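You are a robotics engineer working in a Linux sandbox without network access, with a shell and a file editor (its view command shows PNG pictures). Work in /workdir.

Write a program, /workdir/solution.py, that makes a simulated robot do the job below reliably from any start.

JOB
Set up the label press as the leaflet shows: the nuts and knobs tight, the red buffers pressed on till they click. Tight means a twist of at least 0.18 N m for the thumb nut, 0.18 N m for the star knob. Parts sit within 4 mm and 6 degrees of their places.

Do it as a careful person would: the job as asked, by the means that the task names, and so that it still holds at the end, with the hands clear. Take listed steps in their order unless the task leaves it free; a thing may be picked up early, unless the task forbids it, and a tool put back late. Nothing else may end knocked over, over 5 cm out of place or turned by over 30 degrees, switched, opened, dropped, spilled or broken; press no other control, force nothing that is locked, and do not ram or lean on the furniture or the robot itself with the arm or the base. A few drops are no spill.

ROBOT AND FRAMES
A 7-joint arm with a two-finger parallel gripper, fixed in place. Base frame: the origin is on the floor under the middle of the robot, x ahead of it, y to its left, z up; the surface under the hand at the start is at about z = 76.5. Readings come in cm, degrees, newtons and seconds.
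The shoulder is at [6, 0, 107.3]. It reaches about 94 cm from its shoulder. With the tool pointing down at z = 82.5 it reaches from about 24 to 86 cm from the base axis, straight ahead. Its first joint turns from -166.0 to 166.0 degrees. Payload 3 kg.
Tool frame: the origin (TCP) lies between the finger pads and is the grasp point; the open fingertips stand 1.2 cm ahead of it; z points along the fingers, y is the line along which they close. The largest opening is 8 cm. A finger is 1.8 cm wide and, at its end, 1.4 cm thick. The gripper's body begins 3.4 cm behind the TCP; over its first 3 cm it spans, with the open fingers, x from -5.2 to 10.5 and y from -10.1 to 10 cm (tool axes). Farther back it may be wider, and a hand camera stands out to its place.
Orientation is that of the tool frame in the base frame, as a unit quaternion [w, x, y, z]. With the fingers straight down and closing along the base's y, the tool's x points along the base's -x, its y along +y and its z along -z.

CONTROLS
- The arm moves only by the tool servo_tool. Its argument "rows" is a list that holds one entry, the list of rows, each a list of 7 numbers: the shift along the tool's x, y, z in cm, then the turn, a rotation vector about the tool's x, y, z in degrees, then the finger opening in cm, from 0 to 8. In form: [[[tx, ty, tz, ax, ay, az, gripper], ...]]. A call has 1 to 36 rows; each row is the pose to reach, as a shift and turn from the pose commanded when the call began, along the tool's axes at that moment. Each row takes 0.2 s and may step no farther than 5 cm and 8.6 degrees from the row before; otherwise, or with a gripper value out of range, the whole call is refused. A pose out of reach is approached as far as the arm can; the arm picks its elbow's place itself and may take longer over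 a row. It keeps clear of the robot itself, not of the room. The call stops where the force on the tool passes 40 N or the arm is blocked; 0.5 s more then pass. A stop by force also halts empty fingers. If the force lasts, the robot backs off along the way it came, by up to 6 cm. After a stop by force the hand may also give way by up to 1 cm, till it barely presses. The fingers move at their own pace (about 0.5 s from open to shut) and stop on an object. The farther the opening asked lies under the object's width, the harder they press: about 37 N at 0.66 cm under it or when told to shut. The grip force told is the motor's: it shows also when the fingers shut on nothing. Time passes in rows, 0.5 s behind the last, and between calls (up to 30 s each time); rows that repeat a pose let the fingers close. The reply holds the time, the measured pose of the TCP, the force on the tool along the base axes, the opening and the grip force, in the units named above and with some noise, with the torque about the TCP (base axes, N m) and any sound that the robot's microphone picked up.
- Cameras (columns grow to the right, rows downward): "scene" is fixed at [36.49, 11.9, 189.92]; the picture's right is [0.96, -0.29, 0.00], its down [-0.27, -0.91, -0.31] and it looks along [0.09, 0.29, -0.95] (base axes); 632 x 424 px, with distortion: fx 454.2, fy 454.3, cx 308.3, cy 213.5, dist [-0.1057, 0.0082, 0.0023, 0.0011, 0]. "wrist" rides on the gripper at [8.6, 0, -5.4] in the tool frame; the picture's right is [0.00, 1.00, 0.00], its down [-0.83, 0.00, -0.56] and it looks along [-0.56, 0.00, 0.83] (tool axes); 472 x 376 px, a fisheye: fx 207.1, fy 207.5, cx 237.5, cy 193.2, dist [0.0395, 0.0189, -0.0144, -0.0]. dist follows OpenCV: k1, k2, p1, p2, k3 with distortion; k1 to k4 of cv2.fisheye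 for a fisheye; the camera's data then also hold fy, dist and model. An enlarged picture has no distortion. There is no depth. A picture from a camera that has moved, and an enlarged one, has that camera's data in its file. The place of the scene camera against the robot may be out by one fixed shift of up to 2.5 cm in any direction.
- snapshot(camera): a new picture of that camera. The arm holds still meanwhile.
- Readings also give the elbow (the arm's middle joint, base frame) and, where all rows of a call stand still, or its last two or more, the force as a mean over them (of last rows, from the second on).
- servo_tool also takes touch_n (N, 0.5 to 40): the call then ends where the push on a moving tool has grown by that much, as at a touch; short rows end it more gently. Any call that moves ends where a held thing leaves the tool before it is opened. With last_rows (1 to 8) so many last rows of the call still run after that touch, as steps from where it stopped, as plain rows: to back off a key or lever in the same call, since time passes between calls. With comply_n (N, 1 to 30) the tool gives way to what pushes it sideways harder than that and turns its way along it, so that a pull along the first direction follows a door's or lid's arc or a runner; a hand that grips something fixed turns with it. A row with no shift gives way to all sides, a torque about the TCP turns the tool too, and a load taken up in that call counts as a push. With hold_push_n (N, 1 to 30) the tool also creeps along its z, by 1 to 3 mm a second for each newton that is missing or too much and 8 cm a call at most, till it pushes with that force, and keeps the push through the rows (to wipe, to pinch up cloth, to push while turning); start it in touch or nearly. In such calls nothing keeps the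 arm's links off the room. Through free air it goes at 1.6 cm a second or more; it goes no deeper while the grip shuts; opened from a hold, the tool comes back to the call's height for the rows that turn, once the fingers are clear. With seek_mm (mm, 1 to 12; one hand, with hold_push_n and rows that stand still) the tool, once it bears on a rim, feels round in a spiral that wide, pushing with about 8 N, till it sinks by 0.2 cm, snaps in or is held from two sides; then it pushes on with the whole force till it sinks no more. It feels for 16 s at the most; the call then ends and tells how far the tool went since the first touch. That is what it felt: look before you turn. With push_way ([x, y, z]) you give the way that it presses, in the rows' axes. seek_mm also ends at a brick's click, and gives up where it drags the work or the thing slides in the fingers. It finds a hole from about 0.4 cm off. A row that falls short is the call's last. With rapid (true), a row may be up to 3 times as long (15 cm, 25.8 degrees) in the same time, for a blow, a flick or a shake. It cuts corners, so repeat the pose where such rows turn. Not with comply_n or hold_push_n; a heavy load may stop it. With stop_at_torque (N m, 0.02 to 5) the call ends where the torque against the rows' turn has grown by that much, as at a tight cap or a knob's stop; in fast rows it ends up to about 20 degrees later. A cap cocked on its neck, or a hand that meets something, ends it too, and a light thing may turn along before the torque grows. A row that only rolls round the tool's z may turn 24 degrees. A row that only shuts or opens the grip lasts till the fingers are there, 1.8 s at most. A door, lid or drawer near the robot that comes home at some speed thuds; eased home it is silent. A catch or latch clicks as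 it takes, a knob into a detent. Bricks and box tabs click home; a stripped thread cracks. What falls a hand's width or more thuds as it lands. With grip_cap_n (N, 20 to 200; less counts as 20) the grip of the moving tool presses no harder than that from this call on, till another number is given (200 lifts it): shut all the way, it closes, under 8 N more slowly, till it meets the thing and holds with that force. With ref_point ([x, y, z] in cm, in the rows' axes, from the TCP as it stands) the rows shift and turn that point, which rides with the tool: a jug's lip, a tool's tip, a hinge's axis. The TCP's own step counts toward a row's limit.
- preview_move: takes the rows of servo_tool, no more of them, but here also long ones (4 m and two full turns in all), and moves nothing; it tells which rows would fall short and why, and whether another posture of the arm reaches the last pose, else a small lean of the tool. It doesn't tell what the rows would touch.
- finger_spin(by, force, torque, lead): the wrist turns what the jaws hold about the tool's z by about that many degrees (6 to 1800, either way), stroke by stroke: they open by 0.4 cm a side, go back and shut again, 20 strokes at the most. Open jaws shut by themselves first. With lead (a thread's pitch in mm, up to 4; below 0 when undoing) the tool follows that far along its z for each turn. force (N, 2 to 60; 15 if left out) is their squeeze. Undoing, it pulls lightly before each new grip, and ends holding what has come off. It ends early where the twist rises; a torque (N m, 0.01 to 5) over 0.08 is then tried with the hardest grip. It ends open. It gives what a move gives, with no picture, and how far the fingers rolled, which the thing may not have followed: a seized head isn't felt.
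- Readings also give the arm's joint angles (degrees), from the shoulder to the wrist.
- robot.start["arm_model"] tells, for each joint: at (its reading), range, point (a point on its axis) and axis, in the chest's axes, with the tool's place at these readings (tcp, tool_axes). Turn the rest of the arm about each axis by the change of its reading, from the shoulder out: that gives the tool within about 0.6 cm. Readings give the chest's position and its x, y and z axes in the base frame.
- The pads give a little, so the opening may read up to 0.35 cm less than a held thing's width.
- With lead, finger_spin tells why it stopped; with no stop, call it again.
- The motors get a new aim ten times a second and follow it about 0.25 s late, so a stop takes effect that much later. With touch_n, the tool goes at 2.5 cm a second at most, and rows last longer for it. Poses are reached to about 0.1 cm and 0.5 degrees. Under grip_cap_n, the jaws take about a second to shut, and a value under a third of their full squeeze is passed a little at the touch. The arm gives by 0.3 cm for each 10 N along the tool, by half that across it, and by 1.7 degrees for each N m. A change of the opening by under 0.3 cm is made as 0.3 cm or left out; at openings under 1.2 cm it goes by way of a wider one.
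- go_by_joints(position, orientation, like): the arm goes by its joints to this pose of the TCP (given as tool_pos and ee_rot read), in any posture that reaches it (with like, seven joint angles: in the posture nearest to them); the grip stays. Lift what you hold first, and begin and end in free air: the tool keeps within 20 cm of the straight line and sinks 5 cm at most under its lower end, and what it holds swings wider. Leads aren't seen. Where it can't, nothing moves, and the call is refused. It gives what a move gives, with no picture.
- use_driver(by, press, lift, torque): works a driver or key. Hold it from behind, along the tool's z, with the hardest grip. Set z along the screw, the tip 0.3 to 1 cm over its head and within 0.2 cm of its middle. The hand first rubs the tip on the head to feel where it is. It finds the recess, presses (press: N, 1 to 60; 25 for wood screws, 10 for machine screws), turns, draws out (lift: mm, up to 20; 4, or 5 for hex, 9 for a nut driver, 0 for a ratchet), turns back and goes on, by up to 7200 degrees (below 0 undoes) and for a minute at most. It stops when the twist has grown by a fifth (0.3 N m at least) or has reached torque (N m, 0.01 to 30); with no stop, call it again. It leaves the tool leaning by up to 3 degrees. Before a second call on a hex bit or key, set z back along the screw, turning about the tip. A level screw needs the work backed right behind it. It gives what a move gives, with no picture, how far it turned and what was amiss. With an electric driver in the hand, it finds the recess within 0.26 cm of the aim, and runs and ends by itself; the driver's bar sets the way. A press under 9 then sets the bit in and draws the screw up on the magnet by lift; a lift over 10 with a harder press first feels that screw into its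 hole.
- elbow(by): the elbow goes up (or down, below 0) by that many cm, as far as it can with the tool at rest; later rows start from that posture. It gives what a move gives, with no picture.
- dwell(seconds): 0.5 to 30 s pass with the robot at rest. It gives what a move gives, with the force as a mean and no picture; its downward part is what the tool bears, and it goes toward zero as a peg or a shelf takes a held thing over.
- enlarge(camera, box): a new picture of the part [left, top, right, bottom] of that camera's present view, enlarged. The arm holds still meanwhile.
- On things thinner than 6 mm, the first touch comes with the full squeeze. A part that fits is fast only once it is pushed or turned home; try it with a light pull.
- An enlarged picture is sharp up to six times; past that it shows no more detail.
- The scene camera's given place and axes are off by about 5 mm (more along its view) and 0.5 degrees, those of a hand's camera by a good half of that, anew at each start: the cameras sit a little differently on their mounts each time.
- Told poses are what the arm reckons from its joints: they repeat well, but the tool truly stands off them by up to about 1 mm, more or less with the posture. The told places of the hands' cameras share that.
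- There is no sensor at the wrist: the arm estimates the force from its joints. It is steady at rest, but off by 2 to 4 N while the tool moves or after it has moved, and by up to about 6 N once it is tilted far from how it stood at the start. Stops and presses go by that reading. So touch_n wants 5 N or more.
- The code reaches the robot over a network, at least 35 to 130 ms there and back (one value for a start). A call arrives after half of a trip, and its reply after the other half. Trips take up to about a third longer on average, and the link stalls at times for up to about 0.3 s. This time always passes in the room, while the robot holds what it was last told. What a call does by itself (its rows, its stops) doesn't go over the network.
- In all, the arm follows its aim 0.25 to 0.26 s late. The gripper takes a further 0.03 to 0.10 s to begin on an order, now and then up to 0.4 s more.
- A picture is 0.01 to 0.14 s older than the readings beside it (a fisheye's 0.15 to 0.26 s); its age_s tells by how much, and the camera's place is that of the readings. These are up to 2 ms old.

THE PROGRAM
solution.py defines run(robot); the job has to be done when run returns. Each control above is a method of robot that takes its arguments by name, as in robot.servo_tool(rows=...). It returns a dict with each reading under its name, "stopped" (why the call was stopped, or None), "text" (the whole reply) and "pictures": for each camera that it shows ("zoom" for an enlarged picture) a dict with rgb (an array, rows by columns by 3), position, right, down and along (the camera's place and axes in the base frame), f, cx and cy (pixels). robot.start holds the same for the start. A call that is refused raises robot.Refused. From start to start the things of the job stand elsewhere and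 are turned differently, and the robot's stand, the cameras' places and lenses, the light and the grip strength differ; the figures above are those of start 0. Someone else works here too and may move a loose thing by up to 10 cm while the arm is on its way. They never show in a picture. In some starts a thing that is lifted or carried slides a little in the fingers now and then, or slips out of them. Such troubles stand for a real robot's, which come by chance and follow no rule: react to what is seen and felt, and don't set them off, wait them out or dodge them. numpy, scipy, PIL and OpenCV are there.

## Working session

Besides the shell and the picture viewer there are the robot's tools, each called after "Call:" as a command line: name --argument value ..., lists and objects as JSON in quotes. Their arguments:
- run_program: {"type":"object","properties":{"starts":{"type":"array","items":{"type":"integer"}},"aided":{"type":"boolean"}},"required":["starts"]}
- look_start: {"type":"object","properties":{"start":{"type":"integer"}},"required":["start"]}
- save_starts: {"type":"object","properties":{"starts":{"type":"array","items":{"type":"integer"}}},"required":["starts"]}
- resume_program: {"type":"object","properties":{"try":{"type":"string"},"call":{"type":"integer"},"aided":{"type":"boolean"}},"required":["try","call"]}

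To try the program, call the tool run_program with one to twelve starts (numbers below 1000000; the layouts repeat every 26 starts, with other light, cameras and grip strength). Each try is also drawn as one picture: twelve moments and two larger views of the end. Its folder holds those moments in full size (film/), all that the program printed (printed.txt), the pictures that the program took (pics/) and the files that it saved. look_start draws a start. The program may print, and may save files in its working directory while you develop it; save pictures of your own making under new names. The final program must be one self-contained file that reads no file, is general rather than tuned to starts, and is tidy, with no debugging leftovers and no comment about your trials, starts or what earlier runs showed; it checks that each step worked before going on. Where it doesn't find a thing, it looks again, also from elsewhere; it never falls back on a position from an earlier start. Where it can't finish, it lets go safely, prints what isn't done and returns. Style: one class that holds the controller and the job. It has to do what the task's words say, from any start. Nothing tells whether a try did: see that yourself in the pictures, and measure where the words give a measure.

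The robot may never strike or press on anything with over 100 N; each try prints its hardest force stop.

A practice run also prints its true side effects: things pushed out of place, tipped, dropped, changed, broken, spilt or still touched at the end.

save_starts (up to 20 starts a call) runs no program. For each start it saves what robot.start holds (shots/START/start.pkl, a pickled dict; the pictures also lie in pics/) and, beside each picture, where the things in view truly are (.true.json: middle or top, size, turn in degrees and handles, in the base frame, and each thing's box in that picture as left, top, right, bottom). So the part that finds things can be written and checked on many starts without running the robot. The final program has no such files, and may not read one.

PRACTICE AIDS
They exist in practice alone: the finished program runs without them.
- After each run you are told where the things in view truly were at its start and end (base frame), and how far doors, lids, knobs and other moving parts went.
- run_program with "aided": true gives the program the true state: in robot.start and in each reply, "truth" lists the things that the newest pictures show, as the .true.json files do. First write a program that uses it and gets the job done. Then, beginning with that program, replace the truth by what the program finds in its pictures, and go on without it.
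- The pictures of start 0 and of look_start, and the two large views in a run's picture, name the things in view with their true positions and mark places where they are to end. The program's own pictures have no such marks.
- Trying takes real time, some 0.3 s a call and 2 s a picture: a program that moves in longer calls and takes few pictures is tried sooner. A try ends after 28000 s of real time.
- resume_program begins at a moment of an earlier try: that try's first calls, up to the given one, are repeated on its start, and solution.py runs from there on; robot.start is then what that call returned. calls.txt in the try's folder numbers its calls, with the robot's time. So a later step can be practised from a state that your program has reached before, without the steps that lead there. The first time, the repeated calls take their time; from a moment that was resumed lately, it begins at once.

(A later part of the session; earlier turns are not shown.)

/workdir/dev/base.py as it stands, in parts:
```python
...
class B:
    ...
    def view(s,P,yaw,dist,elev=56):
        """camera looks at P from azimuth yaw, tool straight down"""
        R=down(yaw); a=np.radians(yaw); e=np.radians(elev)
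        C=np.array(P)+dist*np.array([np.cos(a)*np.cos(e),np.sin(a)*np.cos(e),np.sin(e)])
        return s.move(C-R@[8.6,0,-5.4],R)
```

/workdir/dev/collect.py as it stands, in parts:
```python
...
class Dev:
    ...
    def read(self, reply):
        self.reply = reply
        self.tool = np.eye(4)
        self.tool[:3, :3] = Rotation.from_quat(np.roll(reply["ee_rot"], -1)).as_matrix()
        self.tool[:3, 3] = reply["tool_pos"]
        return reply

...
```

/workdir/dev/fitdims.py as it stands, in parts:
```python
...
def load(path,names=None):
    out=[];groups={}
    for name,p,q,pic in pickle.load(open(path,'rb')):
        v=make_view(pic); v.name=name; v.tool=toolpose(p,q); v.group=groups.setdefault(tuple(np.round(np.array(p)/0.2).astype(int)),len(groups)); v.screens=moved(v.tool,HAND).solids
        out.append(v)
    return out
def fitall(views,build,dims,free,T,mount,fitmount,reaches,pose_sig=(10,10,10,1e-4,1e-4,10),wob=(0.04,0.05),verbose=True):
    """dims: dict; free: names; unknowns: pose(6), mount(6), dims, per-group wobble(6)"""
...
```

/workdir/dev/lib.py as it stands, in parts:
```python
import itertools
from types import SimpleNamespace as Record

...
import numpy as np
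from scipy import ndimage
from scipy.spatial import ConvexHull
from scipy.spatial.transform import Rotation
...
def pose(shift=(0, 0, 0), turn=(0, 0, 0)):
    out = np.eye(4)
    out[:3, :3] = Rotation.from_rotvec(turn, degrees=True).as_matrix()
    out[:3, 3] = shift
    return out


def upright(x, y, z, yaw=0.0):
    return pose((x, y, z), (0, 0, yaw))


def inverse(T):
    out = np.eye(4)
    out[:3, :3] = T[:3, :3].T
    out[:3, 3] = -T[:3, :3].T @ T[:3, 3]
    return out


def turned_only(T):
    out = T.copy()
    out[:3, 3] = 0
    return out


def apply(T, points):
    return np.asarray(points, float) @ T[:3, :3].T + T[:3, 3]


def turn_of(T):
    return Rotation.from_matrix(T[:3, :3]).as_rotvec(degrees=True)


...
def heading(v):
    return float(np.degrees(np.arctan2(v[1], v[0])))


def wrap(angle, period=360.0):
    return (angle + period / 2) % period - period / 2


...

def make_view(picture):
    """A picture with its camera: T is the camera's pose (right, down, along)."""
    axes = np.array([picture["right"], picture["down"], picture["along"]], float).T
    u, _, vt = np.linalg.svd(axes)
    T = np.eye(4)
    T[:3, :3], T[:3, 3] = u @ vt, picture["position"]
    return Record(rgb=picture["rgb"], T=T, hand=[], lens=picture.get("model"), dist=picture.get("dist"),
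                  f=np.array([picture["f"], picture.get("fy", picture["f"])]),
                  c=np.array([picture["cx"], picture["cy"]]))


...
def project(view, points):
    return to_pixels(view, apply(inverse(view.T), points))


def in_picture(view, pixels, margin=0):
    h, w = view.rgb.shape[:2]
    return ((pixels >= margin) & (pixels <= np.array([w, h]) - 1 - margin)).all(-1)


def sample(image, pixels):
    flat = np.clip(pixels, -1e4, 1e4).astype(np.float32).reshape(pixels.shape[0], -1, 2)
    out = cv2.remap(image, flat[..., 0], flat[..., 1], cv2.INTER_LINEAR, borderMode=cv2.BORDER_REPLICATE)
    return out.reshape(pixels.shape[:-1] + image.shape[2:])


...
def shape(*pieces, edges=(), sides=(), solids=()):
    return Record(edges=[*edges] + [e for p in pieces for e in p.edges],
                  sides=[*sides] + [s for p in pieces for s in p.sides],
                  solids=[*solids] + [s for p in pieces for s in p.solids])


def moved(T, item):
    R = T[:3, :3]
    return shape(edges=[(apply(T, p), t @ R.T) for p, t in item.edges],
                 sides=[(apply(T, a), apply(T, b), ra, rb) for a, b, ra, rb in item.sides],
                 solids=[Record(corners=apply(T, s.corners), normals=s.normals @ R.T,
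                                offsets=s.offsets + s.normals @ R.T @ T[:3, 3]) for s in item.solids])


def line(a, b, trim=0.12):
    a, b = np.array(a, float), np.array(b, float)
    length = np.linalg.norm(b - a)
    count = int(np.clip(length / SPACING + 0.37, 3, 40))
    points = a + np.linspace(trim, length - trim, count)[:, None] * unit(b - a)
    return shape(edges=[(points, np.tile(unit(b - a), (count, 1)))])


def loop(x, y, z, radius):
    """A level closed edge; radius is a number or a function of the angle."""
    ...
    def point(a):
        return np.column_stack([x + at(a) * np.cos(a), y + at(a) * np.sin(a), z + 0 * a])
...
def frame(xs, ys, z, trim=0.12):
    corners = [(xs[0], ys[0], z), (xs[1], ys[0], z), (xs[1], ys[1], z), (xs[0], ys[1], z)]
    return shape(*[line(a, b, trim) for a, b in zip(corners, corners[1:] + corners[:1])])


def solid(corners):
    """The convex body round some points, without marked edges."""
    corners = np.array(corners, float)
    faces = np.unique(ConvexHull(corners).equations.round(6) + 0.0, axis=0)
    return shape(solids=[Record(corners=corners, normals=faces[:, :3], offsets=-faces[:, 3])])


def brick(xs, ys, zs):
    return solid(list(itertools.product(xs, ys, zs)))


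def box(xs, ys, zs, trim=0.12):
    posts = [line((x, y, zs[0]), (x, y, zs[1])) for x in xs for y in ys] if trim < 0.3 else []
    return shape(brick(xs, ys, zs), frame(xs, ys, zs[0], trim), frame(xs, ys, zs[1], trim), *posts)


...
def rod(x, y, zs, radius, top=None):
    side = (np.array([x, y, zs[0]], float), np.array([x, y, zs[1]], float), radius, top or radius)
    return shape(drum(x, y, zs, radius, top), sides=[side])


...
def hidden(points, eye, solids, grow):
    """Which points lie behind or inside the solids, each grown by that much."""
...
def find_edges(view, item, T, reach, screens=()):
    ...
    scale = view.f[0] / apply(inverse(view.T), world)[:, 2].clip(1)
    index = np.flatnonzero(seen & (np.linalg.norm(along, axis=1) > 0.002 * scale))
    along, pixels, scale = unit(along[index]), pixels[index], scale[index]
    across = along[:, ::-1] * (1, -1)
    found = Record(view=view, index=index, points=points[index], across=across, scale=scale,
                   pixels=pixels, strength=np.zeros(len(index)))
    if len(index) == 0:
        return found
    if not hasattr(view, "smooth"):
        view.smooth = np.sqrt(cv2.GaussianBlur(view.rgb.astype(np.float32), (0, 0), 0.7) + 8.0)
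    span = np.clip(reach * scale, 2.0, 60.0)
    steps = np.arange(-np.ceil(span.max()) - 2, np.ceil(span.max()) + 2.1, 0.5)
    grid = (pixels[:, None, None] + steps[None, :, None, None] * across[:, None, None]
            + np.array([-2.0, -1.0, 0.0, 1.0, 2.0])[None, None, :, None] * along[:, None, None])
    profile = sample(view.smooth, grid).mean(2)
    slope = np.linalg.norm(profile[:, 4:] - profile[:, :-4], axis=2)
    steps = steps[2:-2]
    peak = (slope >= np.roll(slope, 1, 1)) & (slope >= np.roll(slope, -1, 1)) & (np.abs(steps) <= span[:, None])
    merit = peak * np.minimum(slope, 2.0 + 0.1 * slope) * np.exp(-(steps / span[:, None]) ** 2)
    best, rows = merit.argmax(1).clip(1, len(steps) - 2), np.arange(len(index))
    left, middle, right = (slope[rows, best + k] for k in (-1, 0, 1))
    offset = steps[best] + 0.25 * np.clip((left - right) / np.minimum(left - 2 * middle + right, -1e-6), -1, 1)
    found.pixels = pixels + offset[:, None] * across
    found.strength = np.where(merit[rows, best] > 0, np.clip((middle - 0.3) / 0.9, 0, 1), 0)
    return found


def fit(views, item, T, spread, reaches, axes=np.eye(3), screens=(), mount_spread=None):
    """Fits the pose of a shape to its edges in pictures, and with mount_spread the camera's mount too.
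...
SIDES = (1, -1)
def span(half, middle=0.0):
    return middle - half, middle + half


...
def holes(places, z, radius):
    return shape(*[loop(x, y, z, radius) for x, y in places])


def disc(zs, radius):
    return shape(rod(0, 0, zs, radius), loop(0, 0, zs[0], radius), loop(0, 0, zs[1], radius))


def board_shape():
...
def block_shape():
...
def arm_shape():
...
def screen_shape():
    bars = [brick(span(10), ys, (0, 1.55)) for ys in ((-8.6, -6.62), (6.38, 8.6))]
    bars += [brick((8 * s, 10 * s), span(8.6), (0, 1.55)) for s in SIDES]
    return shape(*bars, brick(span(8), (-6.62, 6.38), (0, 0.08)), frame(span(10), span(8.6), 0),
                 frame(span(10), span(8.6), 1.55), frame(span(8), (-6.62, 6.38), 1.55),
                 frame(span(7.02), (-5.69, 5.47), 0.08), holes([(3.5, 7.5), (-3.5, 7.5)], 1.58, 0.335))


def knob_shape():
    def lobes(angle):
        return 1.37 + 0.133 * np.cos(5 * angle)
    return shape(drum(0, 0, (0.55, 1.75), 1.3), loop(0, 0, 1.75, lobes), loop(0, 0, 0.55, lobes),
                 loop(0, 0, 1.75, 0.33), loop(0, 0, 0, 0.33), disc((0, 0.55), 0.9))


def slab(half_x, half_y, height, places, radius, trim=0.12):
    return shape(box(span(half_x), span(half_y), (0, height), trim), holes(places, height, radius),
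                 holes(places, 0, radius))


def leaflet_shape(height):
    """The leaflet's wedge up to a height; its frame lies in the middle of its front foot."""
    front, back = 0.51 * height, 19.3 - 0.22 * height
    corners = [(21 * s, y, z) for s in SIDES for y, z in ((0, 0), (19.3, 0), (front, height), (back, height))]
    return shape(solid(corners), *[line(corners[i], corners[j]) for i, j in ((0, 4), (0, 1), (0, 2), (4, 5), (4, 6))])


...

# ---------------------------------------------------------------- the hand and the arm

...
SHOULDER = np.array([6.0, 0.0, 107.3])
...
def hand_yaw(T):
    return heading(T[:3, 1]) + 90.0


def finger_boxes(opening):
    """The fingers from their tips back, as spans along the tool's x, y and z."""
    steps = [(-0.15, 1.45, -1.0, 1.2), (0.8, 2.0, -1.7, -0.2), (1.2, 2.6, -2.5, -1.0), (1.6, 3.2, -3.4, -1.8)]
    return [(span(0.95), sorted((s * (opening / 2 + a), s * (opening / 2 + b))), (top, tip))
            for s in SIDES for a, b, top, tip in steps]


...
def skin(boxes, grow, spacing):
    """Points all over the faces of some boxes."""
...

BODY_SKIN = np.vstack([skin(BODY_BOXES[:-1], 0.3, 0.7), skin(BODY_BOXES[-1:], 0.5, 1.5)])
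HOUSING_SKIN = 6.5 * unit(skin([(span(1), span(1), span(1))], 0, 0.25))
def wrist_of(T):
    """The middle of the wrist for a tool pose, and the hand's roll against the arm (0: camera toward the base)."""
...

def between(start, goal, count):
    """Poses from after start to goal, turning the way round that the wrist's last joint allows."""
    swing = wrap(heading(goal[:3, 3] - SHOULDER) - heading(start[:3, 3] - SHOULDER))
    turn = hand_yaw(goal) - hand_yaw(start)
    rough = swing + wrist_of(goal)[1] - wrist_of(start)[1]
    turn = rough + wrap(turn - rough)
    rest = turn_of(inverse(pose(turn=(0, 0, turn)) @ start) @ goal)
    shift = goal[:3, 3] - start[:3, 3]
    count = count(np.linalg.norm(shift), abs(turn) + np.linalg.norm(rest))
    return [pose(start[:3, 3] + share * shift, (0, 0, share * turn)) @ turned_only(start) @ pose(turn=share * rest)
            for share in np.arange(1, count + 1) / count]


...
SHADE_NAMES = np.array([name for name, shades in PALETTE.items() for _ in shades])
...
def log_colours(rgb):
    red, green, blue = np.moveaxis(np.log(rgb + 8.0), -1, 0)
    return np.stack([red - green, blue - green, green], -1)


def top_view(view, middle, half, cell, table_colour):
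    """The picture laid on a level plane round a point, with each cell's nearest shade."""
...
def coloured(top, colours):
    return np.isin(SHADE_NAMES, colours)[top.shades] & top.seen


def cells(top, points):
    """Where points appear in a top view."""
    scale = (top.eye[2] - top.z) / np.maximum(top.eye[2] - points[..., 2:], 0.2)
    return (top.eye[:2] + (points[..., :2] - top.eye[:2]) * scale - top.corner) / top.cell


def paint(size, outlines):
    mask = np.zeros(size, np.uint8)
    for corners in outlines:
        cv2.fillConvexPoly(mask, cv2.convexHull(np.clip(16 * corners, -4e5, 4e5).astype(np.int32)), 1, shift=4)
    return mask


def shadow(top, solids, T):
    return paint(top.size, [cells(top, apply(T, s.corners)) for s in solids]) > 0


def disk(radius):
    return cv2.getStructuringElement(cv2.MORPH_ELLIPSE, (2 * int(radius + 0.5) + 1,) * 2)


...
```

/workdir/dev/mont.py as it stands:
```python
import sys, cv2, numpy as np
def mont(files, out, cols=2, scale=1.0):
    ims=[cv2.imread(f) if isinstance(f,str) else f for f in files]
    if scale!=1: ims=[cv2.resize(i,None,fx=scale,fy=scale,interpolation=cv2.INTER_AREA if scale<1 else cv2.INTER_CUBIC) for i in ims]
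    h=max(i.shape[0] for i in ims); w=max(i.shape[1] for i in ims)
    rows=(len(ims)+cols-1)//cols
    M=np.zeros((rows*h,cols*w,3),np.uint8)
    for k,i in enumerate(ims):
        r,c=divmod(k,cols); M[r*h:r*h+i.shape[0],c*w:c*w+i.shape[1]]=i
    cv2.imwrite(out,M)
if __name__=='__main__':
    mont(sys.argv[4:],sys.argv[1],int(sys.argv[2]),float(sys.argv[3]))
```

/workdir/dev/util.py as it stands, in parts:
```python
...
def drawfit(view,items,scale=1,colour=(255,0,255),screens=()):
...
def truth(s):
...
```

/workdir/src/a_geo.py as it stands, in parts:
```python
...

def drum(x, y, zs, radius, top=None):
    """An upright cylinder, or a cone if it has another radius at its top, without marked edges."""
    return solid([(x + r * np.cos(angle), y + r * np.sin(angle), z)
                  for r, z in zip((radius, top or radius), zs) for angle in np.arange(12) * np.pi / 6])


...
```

```bash
cd /workdir; python3 - <<'EOF'
s=open('src/a_geo.py').read()
s=s.replace('''    if not hasattr(view, "smooth"):
        view.smooth = np.sqrt(cv2.GaussianBlur(view.rgb.astype(np.float32), (0, 0), 0.7) + 8.0)
''','')
s=s.replace('''    profile = sample(view.smooth, grid).mean(2)
    slope = np.linalg.norm(profile[:, 4:] - profile[:, :-4], axis=2)
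''','''    light = sample(view.light, grid).mean(2)
    slope, contrast = (np.linalg.norm(p[:, 4:] - p[:, :-4], axis=2) for p in (light, np.sqrt(light ** (1 / GAMMA) + 8)))
''')
s=s.replace("merit = peak * np.minimum(slope, 2.0 + 0.1 * slope)","merit = peak * np.minimum(contrast, 2.0 + 0.1 * contrast)")
s=s.replace("np.clip((middle - 0.3) / 0.9, 0, 1)","np.clip((contrast[rows, best] - 0.3) / 0.9, 0, 1)")
s=s.replace('''    return Record(rgb=picture["rgb"], T=T, hand=[], lens=picture.get("model"), dist=picture.get("dist"),
''','''    light = cv2.GaussianBlur(picture["rgb"].astype(np.float32) ** GAMMA, (0, 0), 0.7)
    return Record(rgb=picture["rgb"], light=light, T=T, hand=[], lens=picture.get("model"), dist=picture.get("dist"),
''')
s=s.replace('''cameras


def make_view''','''cameras

GAMMA = 2.2


def make_view''')
open('src/a_geo.py','w').write(s)

s=open('src/b_models.py').read()
a=s.index('def leaflet_shape'); b=s.index('# ---------------------------------------------------------------- the hand')
new='''def leaflet_shape(low, high):
    """A level slice of the leaflet's wedge; its frame lies in the middle of its front foot."""
    corners = [(21 * s, y, z) for s in SIDES for z in (low, high) for y in (0.51 * z, 19.3 - 0.21 * z)]
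    return shape(solid(corners), *[line(corners[i], corners[j]) for i, j in ((0, 4), (0, 1), (0, 2), (4, 5), (4, 6))])


def grip(point, across, width, depth, cost=0.0):
    """A place to take a thing: the fingers close along across (None: any way square to its axis) on that width.

    The faces that they meet reach as far as depth round the point.
    """
    return Record(point=np.array(point, float), across=across, width=width, depth=depth, cost=cost)


def kind(name, item, colours, period, falls=(), grips=(), bulk=None):
    """A kind of thing. It looks the same every period degrees (0: round) and may lie turned by each of falls.

    It is looked for by the colours before the comma and may show those behind it too.
    """
    corners = np.vstack([s.corners for s in item.solids])
    middle = (corners.min(0) + corners.max(0)) / 2
    rests = []
    for turn in [(0, 0, 0), *falls]:
        turned = pose(turn=turn) @ pose(-middle)
        rests.append(Record(T=pose((0, 0, -apply(turned, corners)[:, 2].min())) @ turned,
                            period=period if np.linalg.norm(turn) in (0, 180) else 360))
    return Record(name=name, shape=item, solids=(bulk or item).solids, period=period, rests=rests, grips=grips,
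                  key=colours.split(",")[0].split(), colours=colours.replace(",", "").split(),
                  corners=corners, middle=middle, size=np.ptp(corners, axis=0))


X, Y, Z = np.eye(3)
OVER, ON_X, ON_Y = (180, 0, 0), (0, 90, 0), (90, 0, 0)
BOARD = kind("board", board_shape(), "board", 180)
STAND = kind("stand", box(span(8.5), span(2), (0, 1.9)), "wood, brown", 180)
LEAFLET = kind("leaflet", leaflet_shape(0, 5), "white, grey board wood teal blue", 360,
               bulk=shape(*[leaflet_shape(z, z + 2.2) for z in np.arange(0, 26, 2.2)]))
PARTS = {part.name: part for part in (
    kind("screen", screen_shape(), "blue, wood yellow board", 360, (),
         [grip((0, 7.49, 0.8), Y, 2.2, 0.8), grip((0, -7.61, 0.8), Y, 2.0, 0.8, 6)]
         + [grip((9 * s, y, 0.8), X, 2.0, 0.8, 6 + abs(y) / 4) for s in SIDES for y in (0, -4, 4)]),
    kind("arm", arm_shape(), "teal, white grey", 360, (OVER,),
         [grip((x, 2.7, 1.0), Y, 2.3, 0.85, abs(x)) for x in (0, 3, -3)]),
    kind("platen", slab(5.5, 2.8, 1.56, [(4.3, 0), (-4.3, 0)], 0.44, 0.6), "white, grey", 180, (ON_Y,),
         [grip((x, 0, 0.8), Y, 5.6, 0.8, abs(x)) for x in (0, 2.5, -2.5)]),
    kind("clamp", slab(5.5, 1.0, 0.98, [(3.5, 0), (-3.5, 0)], 0.33), "white, grey", 180, (ON_Y,),
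         [grip((x, 0, 0.5), Y, 2.0, 0.55, abs(x)) for x in (0, 3.5, -3.5)]),
    kind("squeegee", shape(box(span(3.98), span(0.88), (2.3, 5.4), 0.6), box(span(3.98), span(0.28), (0, 2.3))),
         "brown green, wood", 180, (ON_Y,), [grip((x, 0, 4.0), Y, 1.8, 1.2, abs(x)) for x in (0, 2.5, -2.5)]),
    kind("block", block_shape(), "teal", 180, (OVER, ON_X, ON_Y),
         [grip((0, 0, 1.7), Y, 6.2, 1.1), grip((0, 0, 1.3), X, 2.2, 0.4, 0.5)]
         + [grip((0, 1.9 * s, 1.7), X, 2.2, 1.1, 1) for s in SIDES]),
    kind("pot", shape(rod(0, 0, (0, 3.2), 1.98), loop(0, 0, 0, 1.98), disc((3.2, 4.18), 2.1)), "white blue, grey",
         0, (OVER, ON_X), [grip((0, 0, 3.2), None, 4.2, 1.0)]),
    kind("strap", slab(1.1, 3.1, 0.98, [(0, 1.9), (0, -1.9)], 0.33), "white, grey", 180, (ON_X,),
         [grip((0, 0, 0.5), Y, 6.2, 0.55), grip((0, 0, 0.5), X, 2.2, 0.55, 0.2)]
         + [grip((0, 1.9 * s, 0.5), X, 2.2, 0.55, 1.5) for s in SIDES]),
    kind("peg", shape(disc((0, 1.35), 0.4), rod(0, 0, (1.35, 4.55), 0.75), rod(0, 0, (4.55, 5.4), 0.75, 0.4),
                      loop(0, 0, 1.35, 0.75), loop(0, 0, 5.4, 0.4)), "yellow", 0, (ON_X,),
         [grip((0, 0, 3.3), None, 1.5, 0.75)]),
    kind("knob", knob_shape(), "grey", 72, (OVER, ON_X), [grip((0, 0, 1.3), None, 2.8, 0.45)]),
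    kind("nut", shape(disc((0.5, 1.5), 1.25), disc((0, 0.5), 0.88), holes([(0, 0)], 1.5, 0.33),
                      holes([(0, 0)], 0, 0.33)), "yellow", 0, (OVER, ON_X), [grip((0, 0, 1.2), None, 2.55, 0.3)]),
    kind("buffer", shape(disc((0, 1.8), 0.8), holes([(0, 0)], 0, 0.3)), "red", 0, (OVER, ON_X),
         [grip((0, 0, 1.2), None, 1.6, 0.6)]),
)}

# The leaflet's steps: a part, what it sits on, and its place (x, y, z, yaw) in that thing's frame.
STEPS = [
    *[("block", "board", (8.5 * s, 9.5, 0, 0)) for s in SIDES],
    ("arm", "board", (0, 6.7, 1.2, 0)),
    *[("strap", "board", (8.5 * s, 9.5, 3.0, 0)) for s in SIDES],
    *[("nut", "board", (8.5 * s, 11.4, 4.0, 0)) for s in SIDES],
    ("platen", "board", (0, -3, 0, 0)),
    *[("buffer", "board", (7 * s, -10.5, 0, 0)) for s in SIDES],
    *[("peg", "board", (10.84 * s, -6.02, -1.35, 0)) for s in SIDES],
    ("screen", "arm", (0, -9.7, 0.6, 0)),
    ("clamp", "arm", (0, -2.2, 2.2, 0)),
    *[("knob", "arm", (3.5 * s, -2.2, 3.2, 0)) for s in SIDES],
    ("pot", "board", (-15.2, -3, 0, 0)),
    ("squeegee", "board", (15.2, -3, 0, 90)),
]


'''
s=s[:a]+new+s[b:]
a=s.index('def between(')
s=s[:a]+'''def between(start, goal, pace=4.3):
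    """Poses from after start to goal, pace apart at most, turning the way round that the last joint allows."""
    swing = wrap(heading(goal[:3, 3] - SHOULDER) - heading(start[:3, 3] - SHOULDER))
    rough = swing + wrist_of(goal)[1] - wrist_of(start)[1]
    turn = rough + wrap(hand_yaw(goal) - hand_yaw(start) - rough)
    rest = turn_of(inverse(pose(turn=(0, 0, turn)) @ start) @ goal)
    shift = goal[:3, 3] - start[:3, 3]
    count = int(max(np.linalg.norm(shift) / pace, (abs(turn) + np.linalg.norm(rest)) / 7.5)) + 1
    return [pose(start[:3, 3] + share * shift, (0, 0, share * turn)) @ turned_only(start) @ pose(turn=share * rest)
            for share in np.arange(1, count + 1) / count]


def raised(T, height):
    return pose((0, 0, height)) @ T


# ---------------------------------------------------------------- room to move
# A relief is a map of the heights of everything on the table.

CELL = 0.25
MAP_CORNER = np.array([-70.0, -130.0])
MAP_SIZE = (1040, 820)


def paint(size, outlines):
    mask = np.zeros(size, np.uint8)
    for corners in outlines:
        cv2.fillConvexPoly(mask, cv2.convexHull(np.clip(16 * corners, -4e5, 4e5).astype(np.int32)), 1, shift=4)
    return mask


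def disk(radius):
    return cv2.getStructuringElement(cv2.MORPH_ELLIPSE, (2 * int(radius + 0.5) + 1,) * 2)


def relief_of(things, floor):
    relief = np.full(MAP_SIZE, floor, np.float32)
    for corners in sorted((apply(t.T, s.corners) for t in things for s in t.part.solids), key=lambda c: c[:, 2].max()):
        hull = cv2.convexHull((16 * (corners[:, :2] - MAP_CORNER) / CELL).astype(np.int32))
        cv2.fillConvexPoly(relief, hull, max(floor, corners[:, 2].max()), shift=4)
    return relief


def map_cells(points):
    column, row = np.moveaxis(np.rint((points[..., :2] - MAP_CORNER) / CELL).astype(int), -1, 0)
    return row.clip(0, MAP_SIZE[0] - 1), column.clip(0, MAP_SIZE[1] - 1)


def headroom(relief, points):
    return float((points[:, 2] - relief[map_cells(points)]).min())


def hand_points(T, opening):
    return np.vstack([apply(T, finger_skin(round(opening, 1))), apply(T, BODY_SKIN), wrist_of(T)[0] + HOUSING_SKIN])


def body_points(part):
    """Points all over a thing's convex pieces."""
    out = [part.corners]
    for s in part.solids:
        points = skin([list(zip(s.corners.min(0), s.corners.max(0)))], 0, 0.3)
        out.append(points[(points @ s.normals.T < s.offsets + 0.02).all(1)])
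    return np.vstack(out)
'''
s=s.replace('''BODY_SKIN = ''','''@functools.lru_cache(None)
def finger_skin(opening):
    return skin(finger_boxes(opening), 0.05, 0.35)


BODY_SKIN = ''')
open('src/b_models.py','w').write(s)
s=open('src/a_geo.py').read()
s=s.replace("import itertools\n","import functools\nimport itertools\n").replace("from scipy import ndimage\n","")
open('src/a_geo.py','w').write(s)

s=open('src/c_vision.py').read()
a=s.index('def paint('); b=s.index('def shadow(')
s=s[:a]+s[b:]
a=s.index('def disk(')
s=s[:a]+'''def grown(top, mask, margin):
    return cv2.dilate(mask.astype(np.uint8), disk(margin / top.cell)) > 0


def slide(grid, solids, T, reach, rim):
    """Shifts a pose to where its outline holds the highest scores and a rim round it the lowest."""
    outlines = [cells(grid, apply(T, s.corners)) for s in solids]
    rim, reach = int(rim / grid.cell) + 1, int(reach / grid.cell) + 1
    low = np.floor(np.vstack(outlines).min(0)) - rim
    size = (np.vstack(outlines).max(0) - low + rim + 2).astype(int).clip(1, 300)
    inside = paint(size[::-1], [o - low for o in outlines])
    template = (1.5 * inside - 0.5 * cv2.dilate(inside, disk(rim))).astype(np.float32)
    patch = cv2.warpAffine(grid.score, np.column_stack([np.eye(2), reach - low]), (size + 2 * reach).tolist(),
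                           flags=cv2.INTER_NEAREST)
    _, best, _, at = cv2.minMaxLoc(cv2.matchTemplate(patch, template, cv2.TM_CCORR))
    out = T.copy()
    out[:2, 3] += (np.array(at) - reach) * grid.cell * (grid.eye[2] - T[2, 3]) / (grid.eye[2] - grid.z)
    return best / max(np.abs(template).sum(), 1), out


def score_grid(top, part, taken):
    """How well each cell suits a thing's colours, in cells as coarse as its size allows."""
    score = np.where(coloured(top, part.colours), np.where(taken, 0.2, 1.0), -1.0 * top.seen).astype(np.float32)
    factor = max(1, int(np.sqrt(np.prod(np.sort(part.size)[1:])) / (22 * top.cell)))
    return Record(eye=top.eye, z=top.z, cell=top.cell * factor, corner=top.corner + top.cell * (factor - 1) / 2,
                  score=cv2.resize(score, None, fx=1 / factor, fy=1 / factor, interpolation=cv2.INTER_AREA))


def matches(grid, part, rest, seed, level):
    """The few poses near a seed at which a thing's outline fits the scores best, with their merits."""
    height = level + apply(rest.T, part.middle)[2]
    x, y = grid.eye[:2] + (seed - grid.eye[:2]) * (grid.eye[2] - height) / (grid.eye[2] - grid.z)
    length, solids = part.size.max(), part.shape.solids
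    step, rim = np.clip(120 / length, 9, 18), max(0.3, 0.04 * length)
    found = [slide(grid, solids, upright(x, y, level, yaw) @ rest.T, 0.4 * length, rim)
             for yaw in np.arange(0, max(rest.period, 1), step)]
    peaks = [m for i, m in enumerate(found) if m[0] >= max(0.2, found[i - 1][0], found[(i + 1) % len(found)][0])]
    out = []
    for _, T in sorted(peaks, key=lambda m: -m[0])[:4]:
        spot = pose(apply(T, part.middle))
        turns = step * np.linspace(-0.5, 0.5, 5) if rest.period else [0]
        out.append(max((slide(grid, solids, spot @ pose(turn=(0, 0, turn)) @ inverse(spot) @ T, 0.5 + 0.1 * length, rim)
                        for turn in turns), key=lambda m: m[0]))
    return [m for m in out if m[0] > max(o[0] for o in out) - 0.12]


def seeds(top, part, taken):
    """Places at which to try a thing: the middles of the patches of its colour, several in a large patch."""
    mask = (coloured(top, part.key) & ~taken).astype(np.uint8)
    mask = cv2.morphologyEx(cv2.morphologyEx(mask, cv2.MORPH_OPEN, disk(0.2 / top.cell)), cv2.MORPH_CLOSE, disk(3))
    count, patches = cv2.connectedComponents(mask)
    thin, middling, long = np.sort(part.size)
    for k in range(1, count):
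        points = top.corner + np.argwhere(patches == k)[:, ::-1] * top.cell
        area, extent = len(points) * top.cell ** 2, np.ptp(points, axis=0) + top.cell
        if area > max(0.2 * thin * long, 0.12 * middling * long) and extent.max() < 25 + 1.5 * long:
            tile = ((points - points.min(0)) / extent * np.ceil(extent / (1.5 * long))).astype(int) @ (1000, 1)
            yield from (points[tile == t].mean(0) for t in np.unique(tile) if (tile == t).mean() > 0.03)


def judge(top, thing, taken, screens, spread=(0.5, 0.5, 0, 0, 0, 8)):
    """Fits a thing to the edges and rates it from 0 to 1 by them and by its colours."""
    fitted = fit([top.view], thing.part.shape, thing.T, spread, (0.4, 0.25, 0.15, 0.1), screens=screens)
    cover = shadow(top, thing.part.shape.solids, fitted.T)
    mine = coloured(top, thing.part.colours) & ~taken
    rim = grown(top, cover, 0.6) & ~grown(top, cover, 0.2)
    filled = mine[cover].sum() / max((cover & ~taken).sum(), 0.6 * cover.sum(), 1)
    spilt = (mine & coloured(top, thing.part.key))[rim].sum() / max(rim.sum(), 1)
    whole = in_picture(top.view, project(top.view, apply(fitted.T, thing.part.corners))).mean()
    quality = fitted.support * np.sqrt(filled) * (1 - spilt) * min(1.0, whole / 0.75)
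    return Record(part=thing.part, T=fitted.T, quality=float(quality), cover=cover, fixed=False)


def recognise(top, parts, taken, levels_at, screens):
    """The things of these kinds in a top view, outside the cells that are taken by known things."""
    taken, things = taken.copy(), []

    def accept(tries, least):
        for thing in sorted(tries, key=lambda t: -t.quality ** 4 * t.cover.sum()):
            if thing.quality > least and taken[thing.cover].mean() < 0.45:
                things.append(thing)
                taken[grown(top, thing.cover, 0.25)] = True

    doubtful = []
    for fallen, part in itertools.product((False, True), parts):
        rests = part.rests[1:] if fallen else part.rests[:1]
        tries, places = [], list(seeds(top, part, taken)) if rests else []
        grid = score_grid(top, part, taken) if places else None
        for seed, rest in itertools.product(places, rests):
            for level in levels_at(seed, 4.0):
                tries += [judge(top, Record(part=part, T=T), taken, screens)
                          for merit, T in matches(grid, part, rest, seed, level)
                          if merit > 0.35 and level in levels_at(apply(T, part.middle)[:2], 0.0)]
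        for thing in tries:
            thing.quality -= 0.08 * fallen
        accept(tries, 0.72)
        doubtful += tries
    accept(doubtful, 0.42)
    return things
'''
open('src/c_vision.py','w').write(s)
EOF
cat > dev/testrec.py <<'EOF'
import sys; sys.path.insert(0,'dev')
from util import *
open('/workdir/dev/lib.py','w').write(''.join(open(f'/workdir/src/{n}.py').read() for n in ('a_geo','b_models','c_vision')))
from lib import *
import lib; sys.modules['solution']=lib
COL=dict(table=(70,90,120),board=(140,200,210),white=(255,255,255),grey=(128,128,128),teal=(160,160,0),yellow=(0,255,255),wood=(0,140,255),red=(0,0,255),blue=(255,0,0),brown=(80,0,120),green=(0,200,0))
def labelim(top): 
    im=np.array([COL[n] for n in SHADE_NAMES],np.uint8)[top.shades]; im[~top.seen]=0; return im
def table_colour(views,B):
    P=apply(B,[(s*x,y,-2) for s in SIDES for x in np.arange(20.5,27) for y in np.arange(-16,17)])
    out=[]
    for v in views:
        px=project(v,P); ok=in_picture(v,px)&~hidden(P,v.T[:3,3],v.hand,0); out.append(log_colours(sample(v.rgb.astype(np.float32),px[None])[0][ok]))
    return np.median(np.vstack(out),0)
def centre(v,z):
    ray=v.T[:3,:3]@np.r_[(np.array([236,280])-v.c)/v.f,1]; return v.T[:3,3]+ray*(z-v.T[2,3])/ray[2]
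def loadlog(s):
    B,m,log=pickle.load(open(glob.glob(f'runs/010_start{s}/log.pkl')[0],'rb'))
    for n,v in log: v.light=cv2.GaussianBlur(v.rgb.astype(np.float32)**GAMMA,(0,0),0.7)
    return B,m,log
if __name__=='__main__':
  ims=[]; import collections; Q=collections.defaultdict(list)
  for s in map(int,sys.argv[1:]):
    B,m,log=loadlog(s); z=B[2,3]-2
    tc=table_colour([v for n,v in log if n=='calwide'],B); tr=truth(s)
    def level_at(xy,margin):
        gap=(np.abs(apply(inverse(B),(*xy,0))[:2])-(18.5,13.5)).max()
        return [l for l,ok in ((z,gap>-margin),(z+2,gap<margin)) if ok]
    v=[v for n,v in log if n=='calwide'][1]
    t0=time.time(); top=top_view(v,apply(B,(0,25,-2)),45,0.3,tc)
    lf=recognise(top,[LEAFLET],shadow(top,BOARD.shape.solids,B),lambda xy,m:[z],[])
    print(s,'leaflet',[((inverse(B)@l.T)[:2,3].round(1).tolist(),round(heading((inverse(B)@l.T)[:2,0])),round(l.quality,2)) for l in lf],round(time.time()-t0,1))
    ims.append(labelim(top)); ims.append(drawfit(v,[(shape(solids=LEAFLET.solids,edges=leaflet_shape(0,26.4).edges),l.T) for l in lf]))
    for n,v in log:
        if n not in('survey','close'): continue
        t0=time.time(); h=v.T[2,3]-z
        top=top_view(v,centre(v,z),0.8*h,0.1 if h<30 else 0.125,tc)
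        taken=shadow(top,BOARD.shape.solids[1:],B)
        for l in lf[:1]: taken|=shadow(top,LEAFLET.solids,l.T)
        taken|=~shadow(top,brick((-61,61),(-21.5,50),(-2.1,-2)).solids,B)
        th=recognise(top,[STAND,*PARTS.values()],taken,level_at,moved(B,BOARD.shape).solids[:1])
        out=[]
        for t in th:
            c=apply(t.T,t.part.middle); d=min([np.linalg.norm(c[:2]-T[:2,3]) for k,T,_ in tr if k==t.part.name]+[9]); r=t.T[2,2]<0.9
            bad=(d>0.5 and t.part.name not in('knob','stand')) or r
            Q[t.part.name+'!'*int(bad)].append(t.quality)
            if bad or t.quality<0.55: out.append('%s%s%s q%.2f'%('!!' if bad else '',t.part.name,'(fallen)' if r else '',t.quality))
        for k,T,_ in tr:
            cov=shadow(top,PARTS[k].shape.solids,T); px=project(v,apply(T,PARTS[k].corners))
            if cov.any() and in_picture(v,px).all() and top.seen[cov].all() and (np.abs(cells(top,apply(T,PARTS[k].corners))-top.size[0]/2)<top.size[0]/2).all() and not any(t.part.name==k and np.linalg.norm(apply(t.T,t.part.middle)[:2]-T[:2,3])<0.5 for t in th): out.append('MISS '+k)
        if out or time.time()-t0>5: print('  ',len(ims)//2,n,len(th),'%.1fs'%(time.time()-t0),'; '.join(out))
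        ims.append(cv2.resize(labelim(top),(472,472),interpolation=0)); ims.append(drawfit(v,[(t.part.shape,t.T) for t in th]))
  for k in sorted(Q): print(k,len(Q[k]),np.percentile(Q[k],[0,10,50,100]).round(2))
  pickle.dump(ims,open('dev/ims.pkl','wb'))
EOF
export OMP_NUM_THREADS=1 OPENBLAS_NUM_THREADS=1; time python3 dev/testrec.py 3 5 6 8 9 12 15
```

```text
3 leaflet [] 0.2
   2 survey 7 6.9s platen q0.54; knob q0.51
   3 survey 13 5.6s 
   4 survey 9 1.9s squeegee q0.52
   5 close 4 2.1s block q0.53
   7 close 4 0.5s stand q0.54
   9 close 2 3.9s clamp q0.44
5 leaflet [] 0.1
   12 survey 6 8.3s squeegee q0.52
   13 survey 12 5.2s MISS squeegee
   19 close 2 1.8s clamp q0.46
6 leaflet [] 0.2
   22 survey 7 6.9s !!clamp q0.46; !!strap q0.45
   23 survey 13 5.0s 
   25 close 8 2.3s peg q0.50
   27 close 8 0.8s stand q0.52
   29 close 2 4.0s arm q0.55
8 leaflet [] 0.1
   32 survey 3 7.4s 
   33 survey 12 5.7s squeegee q0.47; block q0.47
   34 survey 11 3.9s stand q0.50; knob q0.48; MISS squeegee
   36 close 8 1.7s squeegee q0.53
   37 close 7 1.2s stand q0.43; pot q0.47; block q0.48
   39 close 2 3.7s !!strap q0.50
9 leaflet [] 0.1
   42 survey 4 6.0s !!peg(fallen) q0.69
   43 survey 14 5.8s 
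   44 survey 11 2.1s knob q0.52
12 leaflet [] 0.1
   51 survey 3 4.1s screen q0.53
   52 survey 8 8.7s platen q0.51
   53 survey 14 4.8s !!squeegee q0.53; !!strap q0.44; peg q0.43; MISS squeegee
   54 survey 12 2.6s knob q0.49; MISS nut
   56 close 9 2.6s strap q0.52; knob q0.42
15 leaflet [] 0.1
   62 survey 6 6.8s 
   63 survey 14 6.4s block q0.52
   64 survey 10 3.1s block q0.54; !!nut(fallen) q0.64
   67 close 7 1.6s stand q0.54; strap q0.48; !!nut(fallen) q0.42
arm 14 [0.55 0.65 0.76 0.92]
block 40 [0.47 0.54 0.71 0.97]
buffer 48 [0.57 0.65 0.74 0.85]
clamp 12 [0.44 0.48 0.74 0.96]
clamp! 1 [0.46 0.46 0.46 0.46]
knob 44 [0.42 0.53 0.71 0.82]
nut 48 [0.58 0.67 0.76 0.96]
nut! 2 [0.42 0.44 0.53 0.64]
peg 30 [0.43 0.75 0.88 0.98]
peg! 1 [0.69 0.69 0.69 0.69]
platen 34 [0.51 0.62 0.9  1.  ]
pot 26 [0.47 0.57 0.73 0.89]
screen 7 [0.53 0.79 0.97 0.97]
squeegee 12 [0.47 0.52 0.59 0.77]
squeegee! 1 [0.53 0.53 0.53 0.53]
stand 18 [0.43 0.51 0.57 0.74]
strap 54 [0.48 0.7  0.8  1.  ]
strap! 3 [0.44 0.44 0.45 0.5 ]
real	3m26.782s
user	3m22.570s
sys	0m3.023s
```

```bash
cd /workdir; cat > dev/pick.py <<'EOF'
import sys; sys.path.insert(0,'dev')
from util import *
ims=pickle.load(open('dev/ims.pkl','rb'))
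mont([ims[2*int(i)+k] for i in sys.argv[1:] for k in (0,1)],'dev/m1.png',4,0.9)
EOF
python3 dev/pick.py 13 22 34 53 64 9
```

```text
(no output)
```

View /workdir/dev/m1.png

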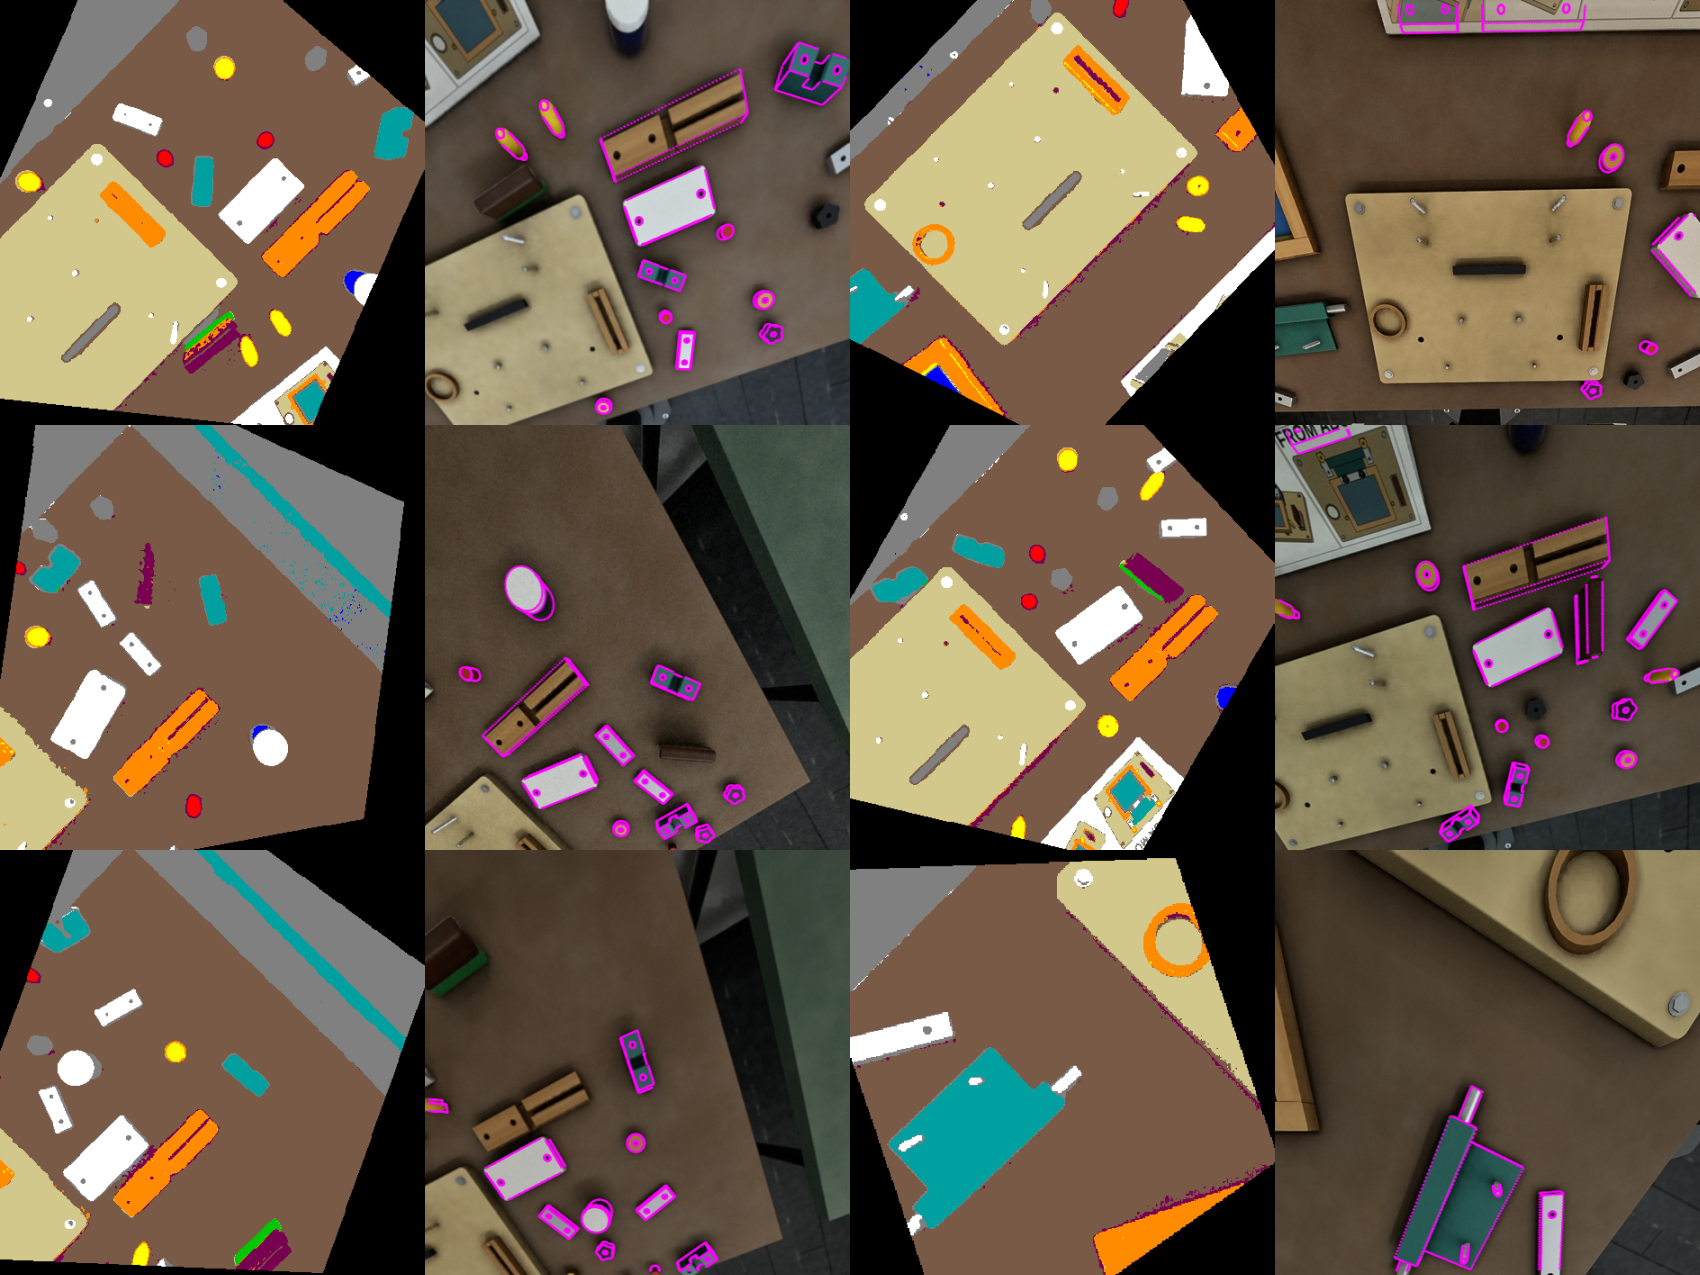

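```bash
cd /workdir; export OMP_NUM_THREADS=1 OPENBLAS_NUM_THREADS=1; cat > dev/t2.py <<'EOF'
import sys; sys.path.insert(0,'dev')
from testrec import *
T0,_,m=pickle.load(open('dev/board0.pkl','rb'))
L=pickle.load(open('runs/006_start0/log.pkl','rb'))
ims=[]
for k,part,T in (('squeegee',PARTS['squeegee'],upright(70.1,15.9,73.85,-149)),('stand',STAND,T0@upright(31.44,15.23,-2))):
    vs=[make_view(l[3]) for l in L if l[0]==k]
    for v in vs: v.T=v.T@pose(m[:3],m[3:])
    f=fit(vs,part.shape,T,(.5,.5,0,0,0,3),(.4,.3,.2,.1)); print(f.support)
    for v in vs[:3]:
        v.rgb=(255*(v.rgb/255.)**0.65).astype(np.uint8); ims.append(drawfit(v,[(part.shape,f.T)]))
mont(ims,'dev/m1.png',3)
EOF
python3 dev/t2.py
```

```text
0.62295985
0.3909551
```

View /workdir/dev/m1.png

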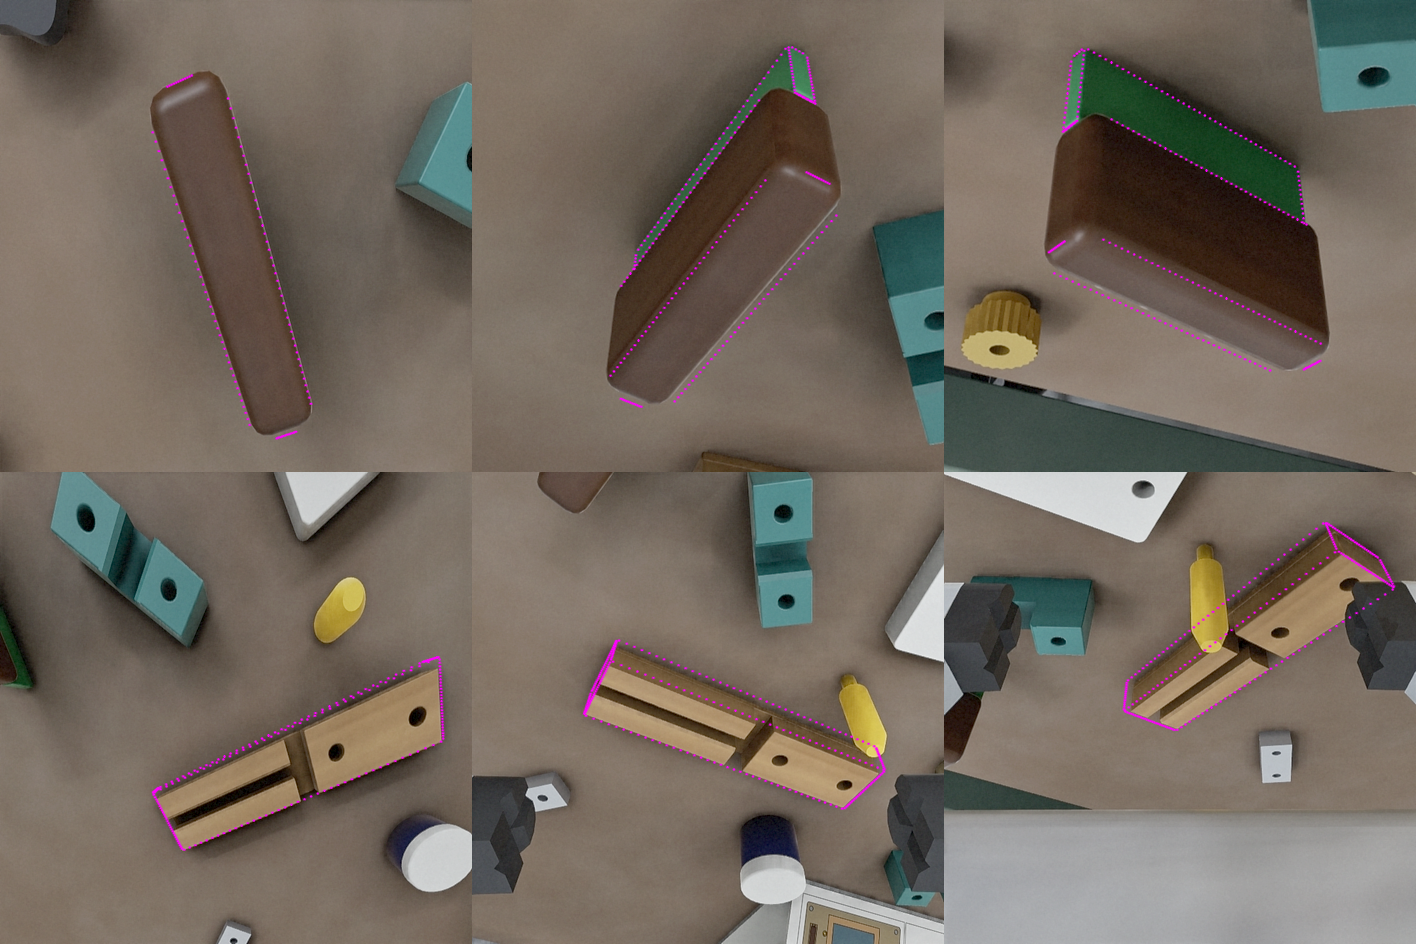

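```bash
cd /workdir; export OMP_NUM_THREADS=1 OPENBLAS_NUM_THREADS=1; python3 - <<'EOF'
s=open('src/a_geo.py').read()
s=s.replace('''def drum(''','''def cushion(xs, ys, zs, radius):
    """A box with rounded edges."""
    core = [np.array(c) for c in itertools.product(*[(a + radius, b - radius) for a, b in (xs, ys, zs)])]
    sides = [(a, b, radius, radius) for a, b in itertools.combinations(core, 2) if (a != b).sum() == 1]
    return shape(solid([c + radius * way for c in core for way in (*np.eye(3), *-np.eye(3))]), sides=sides)


def drum(''')
open('src/a_geo.py','w').write(s)
EOF
cp src/a_geo.py dev/geo.py; cat > dev/t2.py <<'EOF'
import sys; sys.path.insert(0,'dev')
from testrec import *
from fitdims import fitall,load
import inspect
T0,_,m=pickle.load(open('dev/board0.pkl','rb'))
views=load('runs/006_start0/log.pkl')
for v in views: v.told=v.T; v.hand=v.screens
def sq(a=4,b=0.9,z0=2.3,z1=5.5,r=0.45,ba=3.98,bb=0.28): return shape(cushion(span(a),span(b),(z0,z1),r),box(span(ba),span(bb),(0,2.6)))
def st(a=8.5,b=1.75,h=1.9): return box(span(a),span(b),(0,h))
ims=[]
for k,f,T in (('squeegee',sq,upright(70.1,15.9,73.85,-149)),('stand',st,T0@upright(31.44,15.0,-2))):
    vs=[v for v in views if v.name==k]; d={a:v.default for a,v in inspect.signature(f).parameters.items()}
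    T,d,_=fitall(vs,f,d,list(d),T,m,False,[.4,.3,.2,.2,.1,.1,.05,.05],pose_sig=(1,1,1e-4,1e-4,1e-4,3),wob=(0.01,0.02))
    print(fit(vs,f(**d),T,(.5,.5,0,0,0,3),(.1,)).support)
EOF
python3 dev/t2.py
```

```text
n 378 median px 0.2 <1px 0.96
pose [70.051 16.065 73.85 ] [  -0.     -0.   -148.68] mount [-0.005 -0.046  0.409  0.1   -0.185  0.337] sd [0. 0. 0. 0. 0. 0.]
{'a': 3.983, 'b': 0.875, 'z0': 2.032, 'z1': 5.398, 'r': 0.425, 'ba': 3.998, 'bb': 0.279}
wobble rms [0.009 0.013 0.003 0.022 0.017 0.01 ]
0.91281945
n 414 median px 0.21 <1px 0.83
pose [71.242 33.924 73.846] [  0.    -0.   -44.81] mount [-0.005 -0.046  0.409  0.1   -0.185  0.337] sd [0. 0. 0. 0. 0. 0.]
{'a': 8.495, 'b': 1.962, 'h': 1.766}
wobble rms [0.007 0.002 0.002 0.005 0.012 0.003]
0.54929936
```

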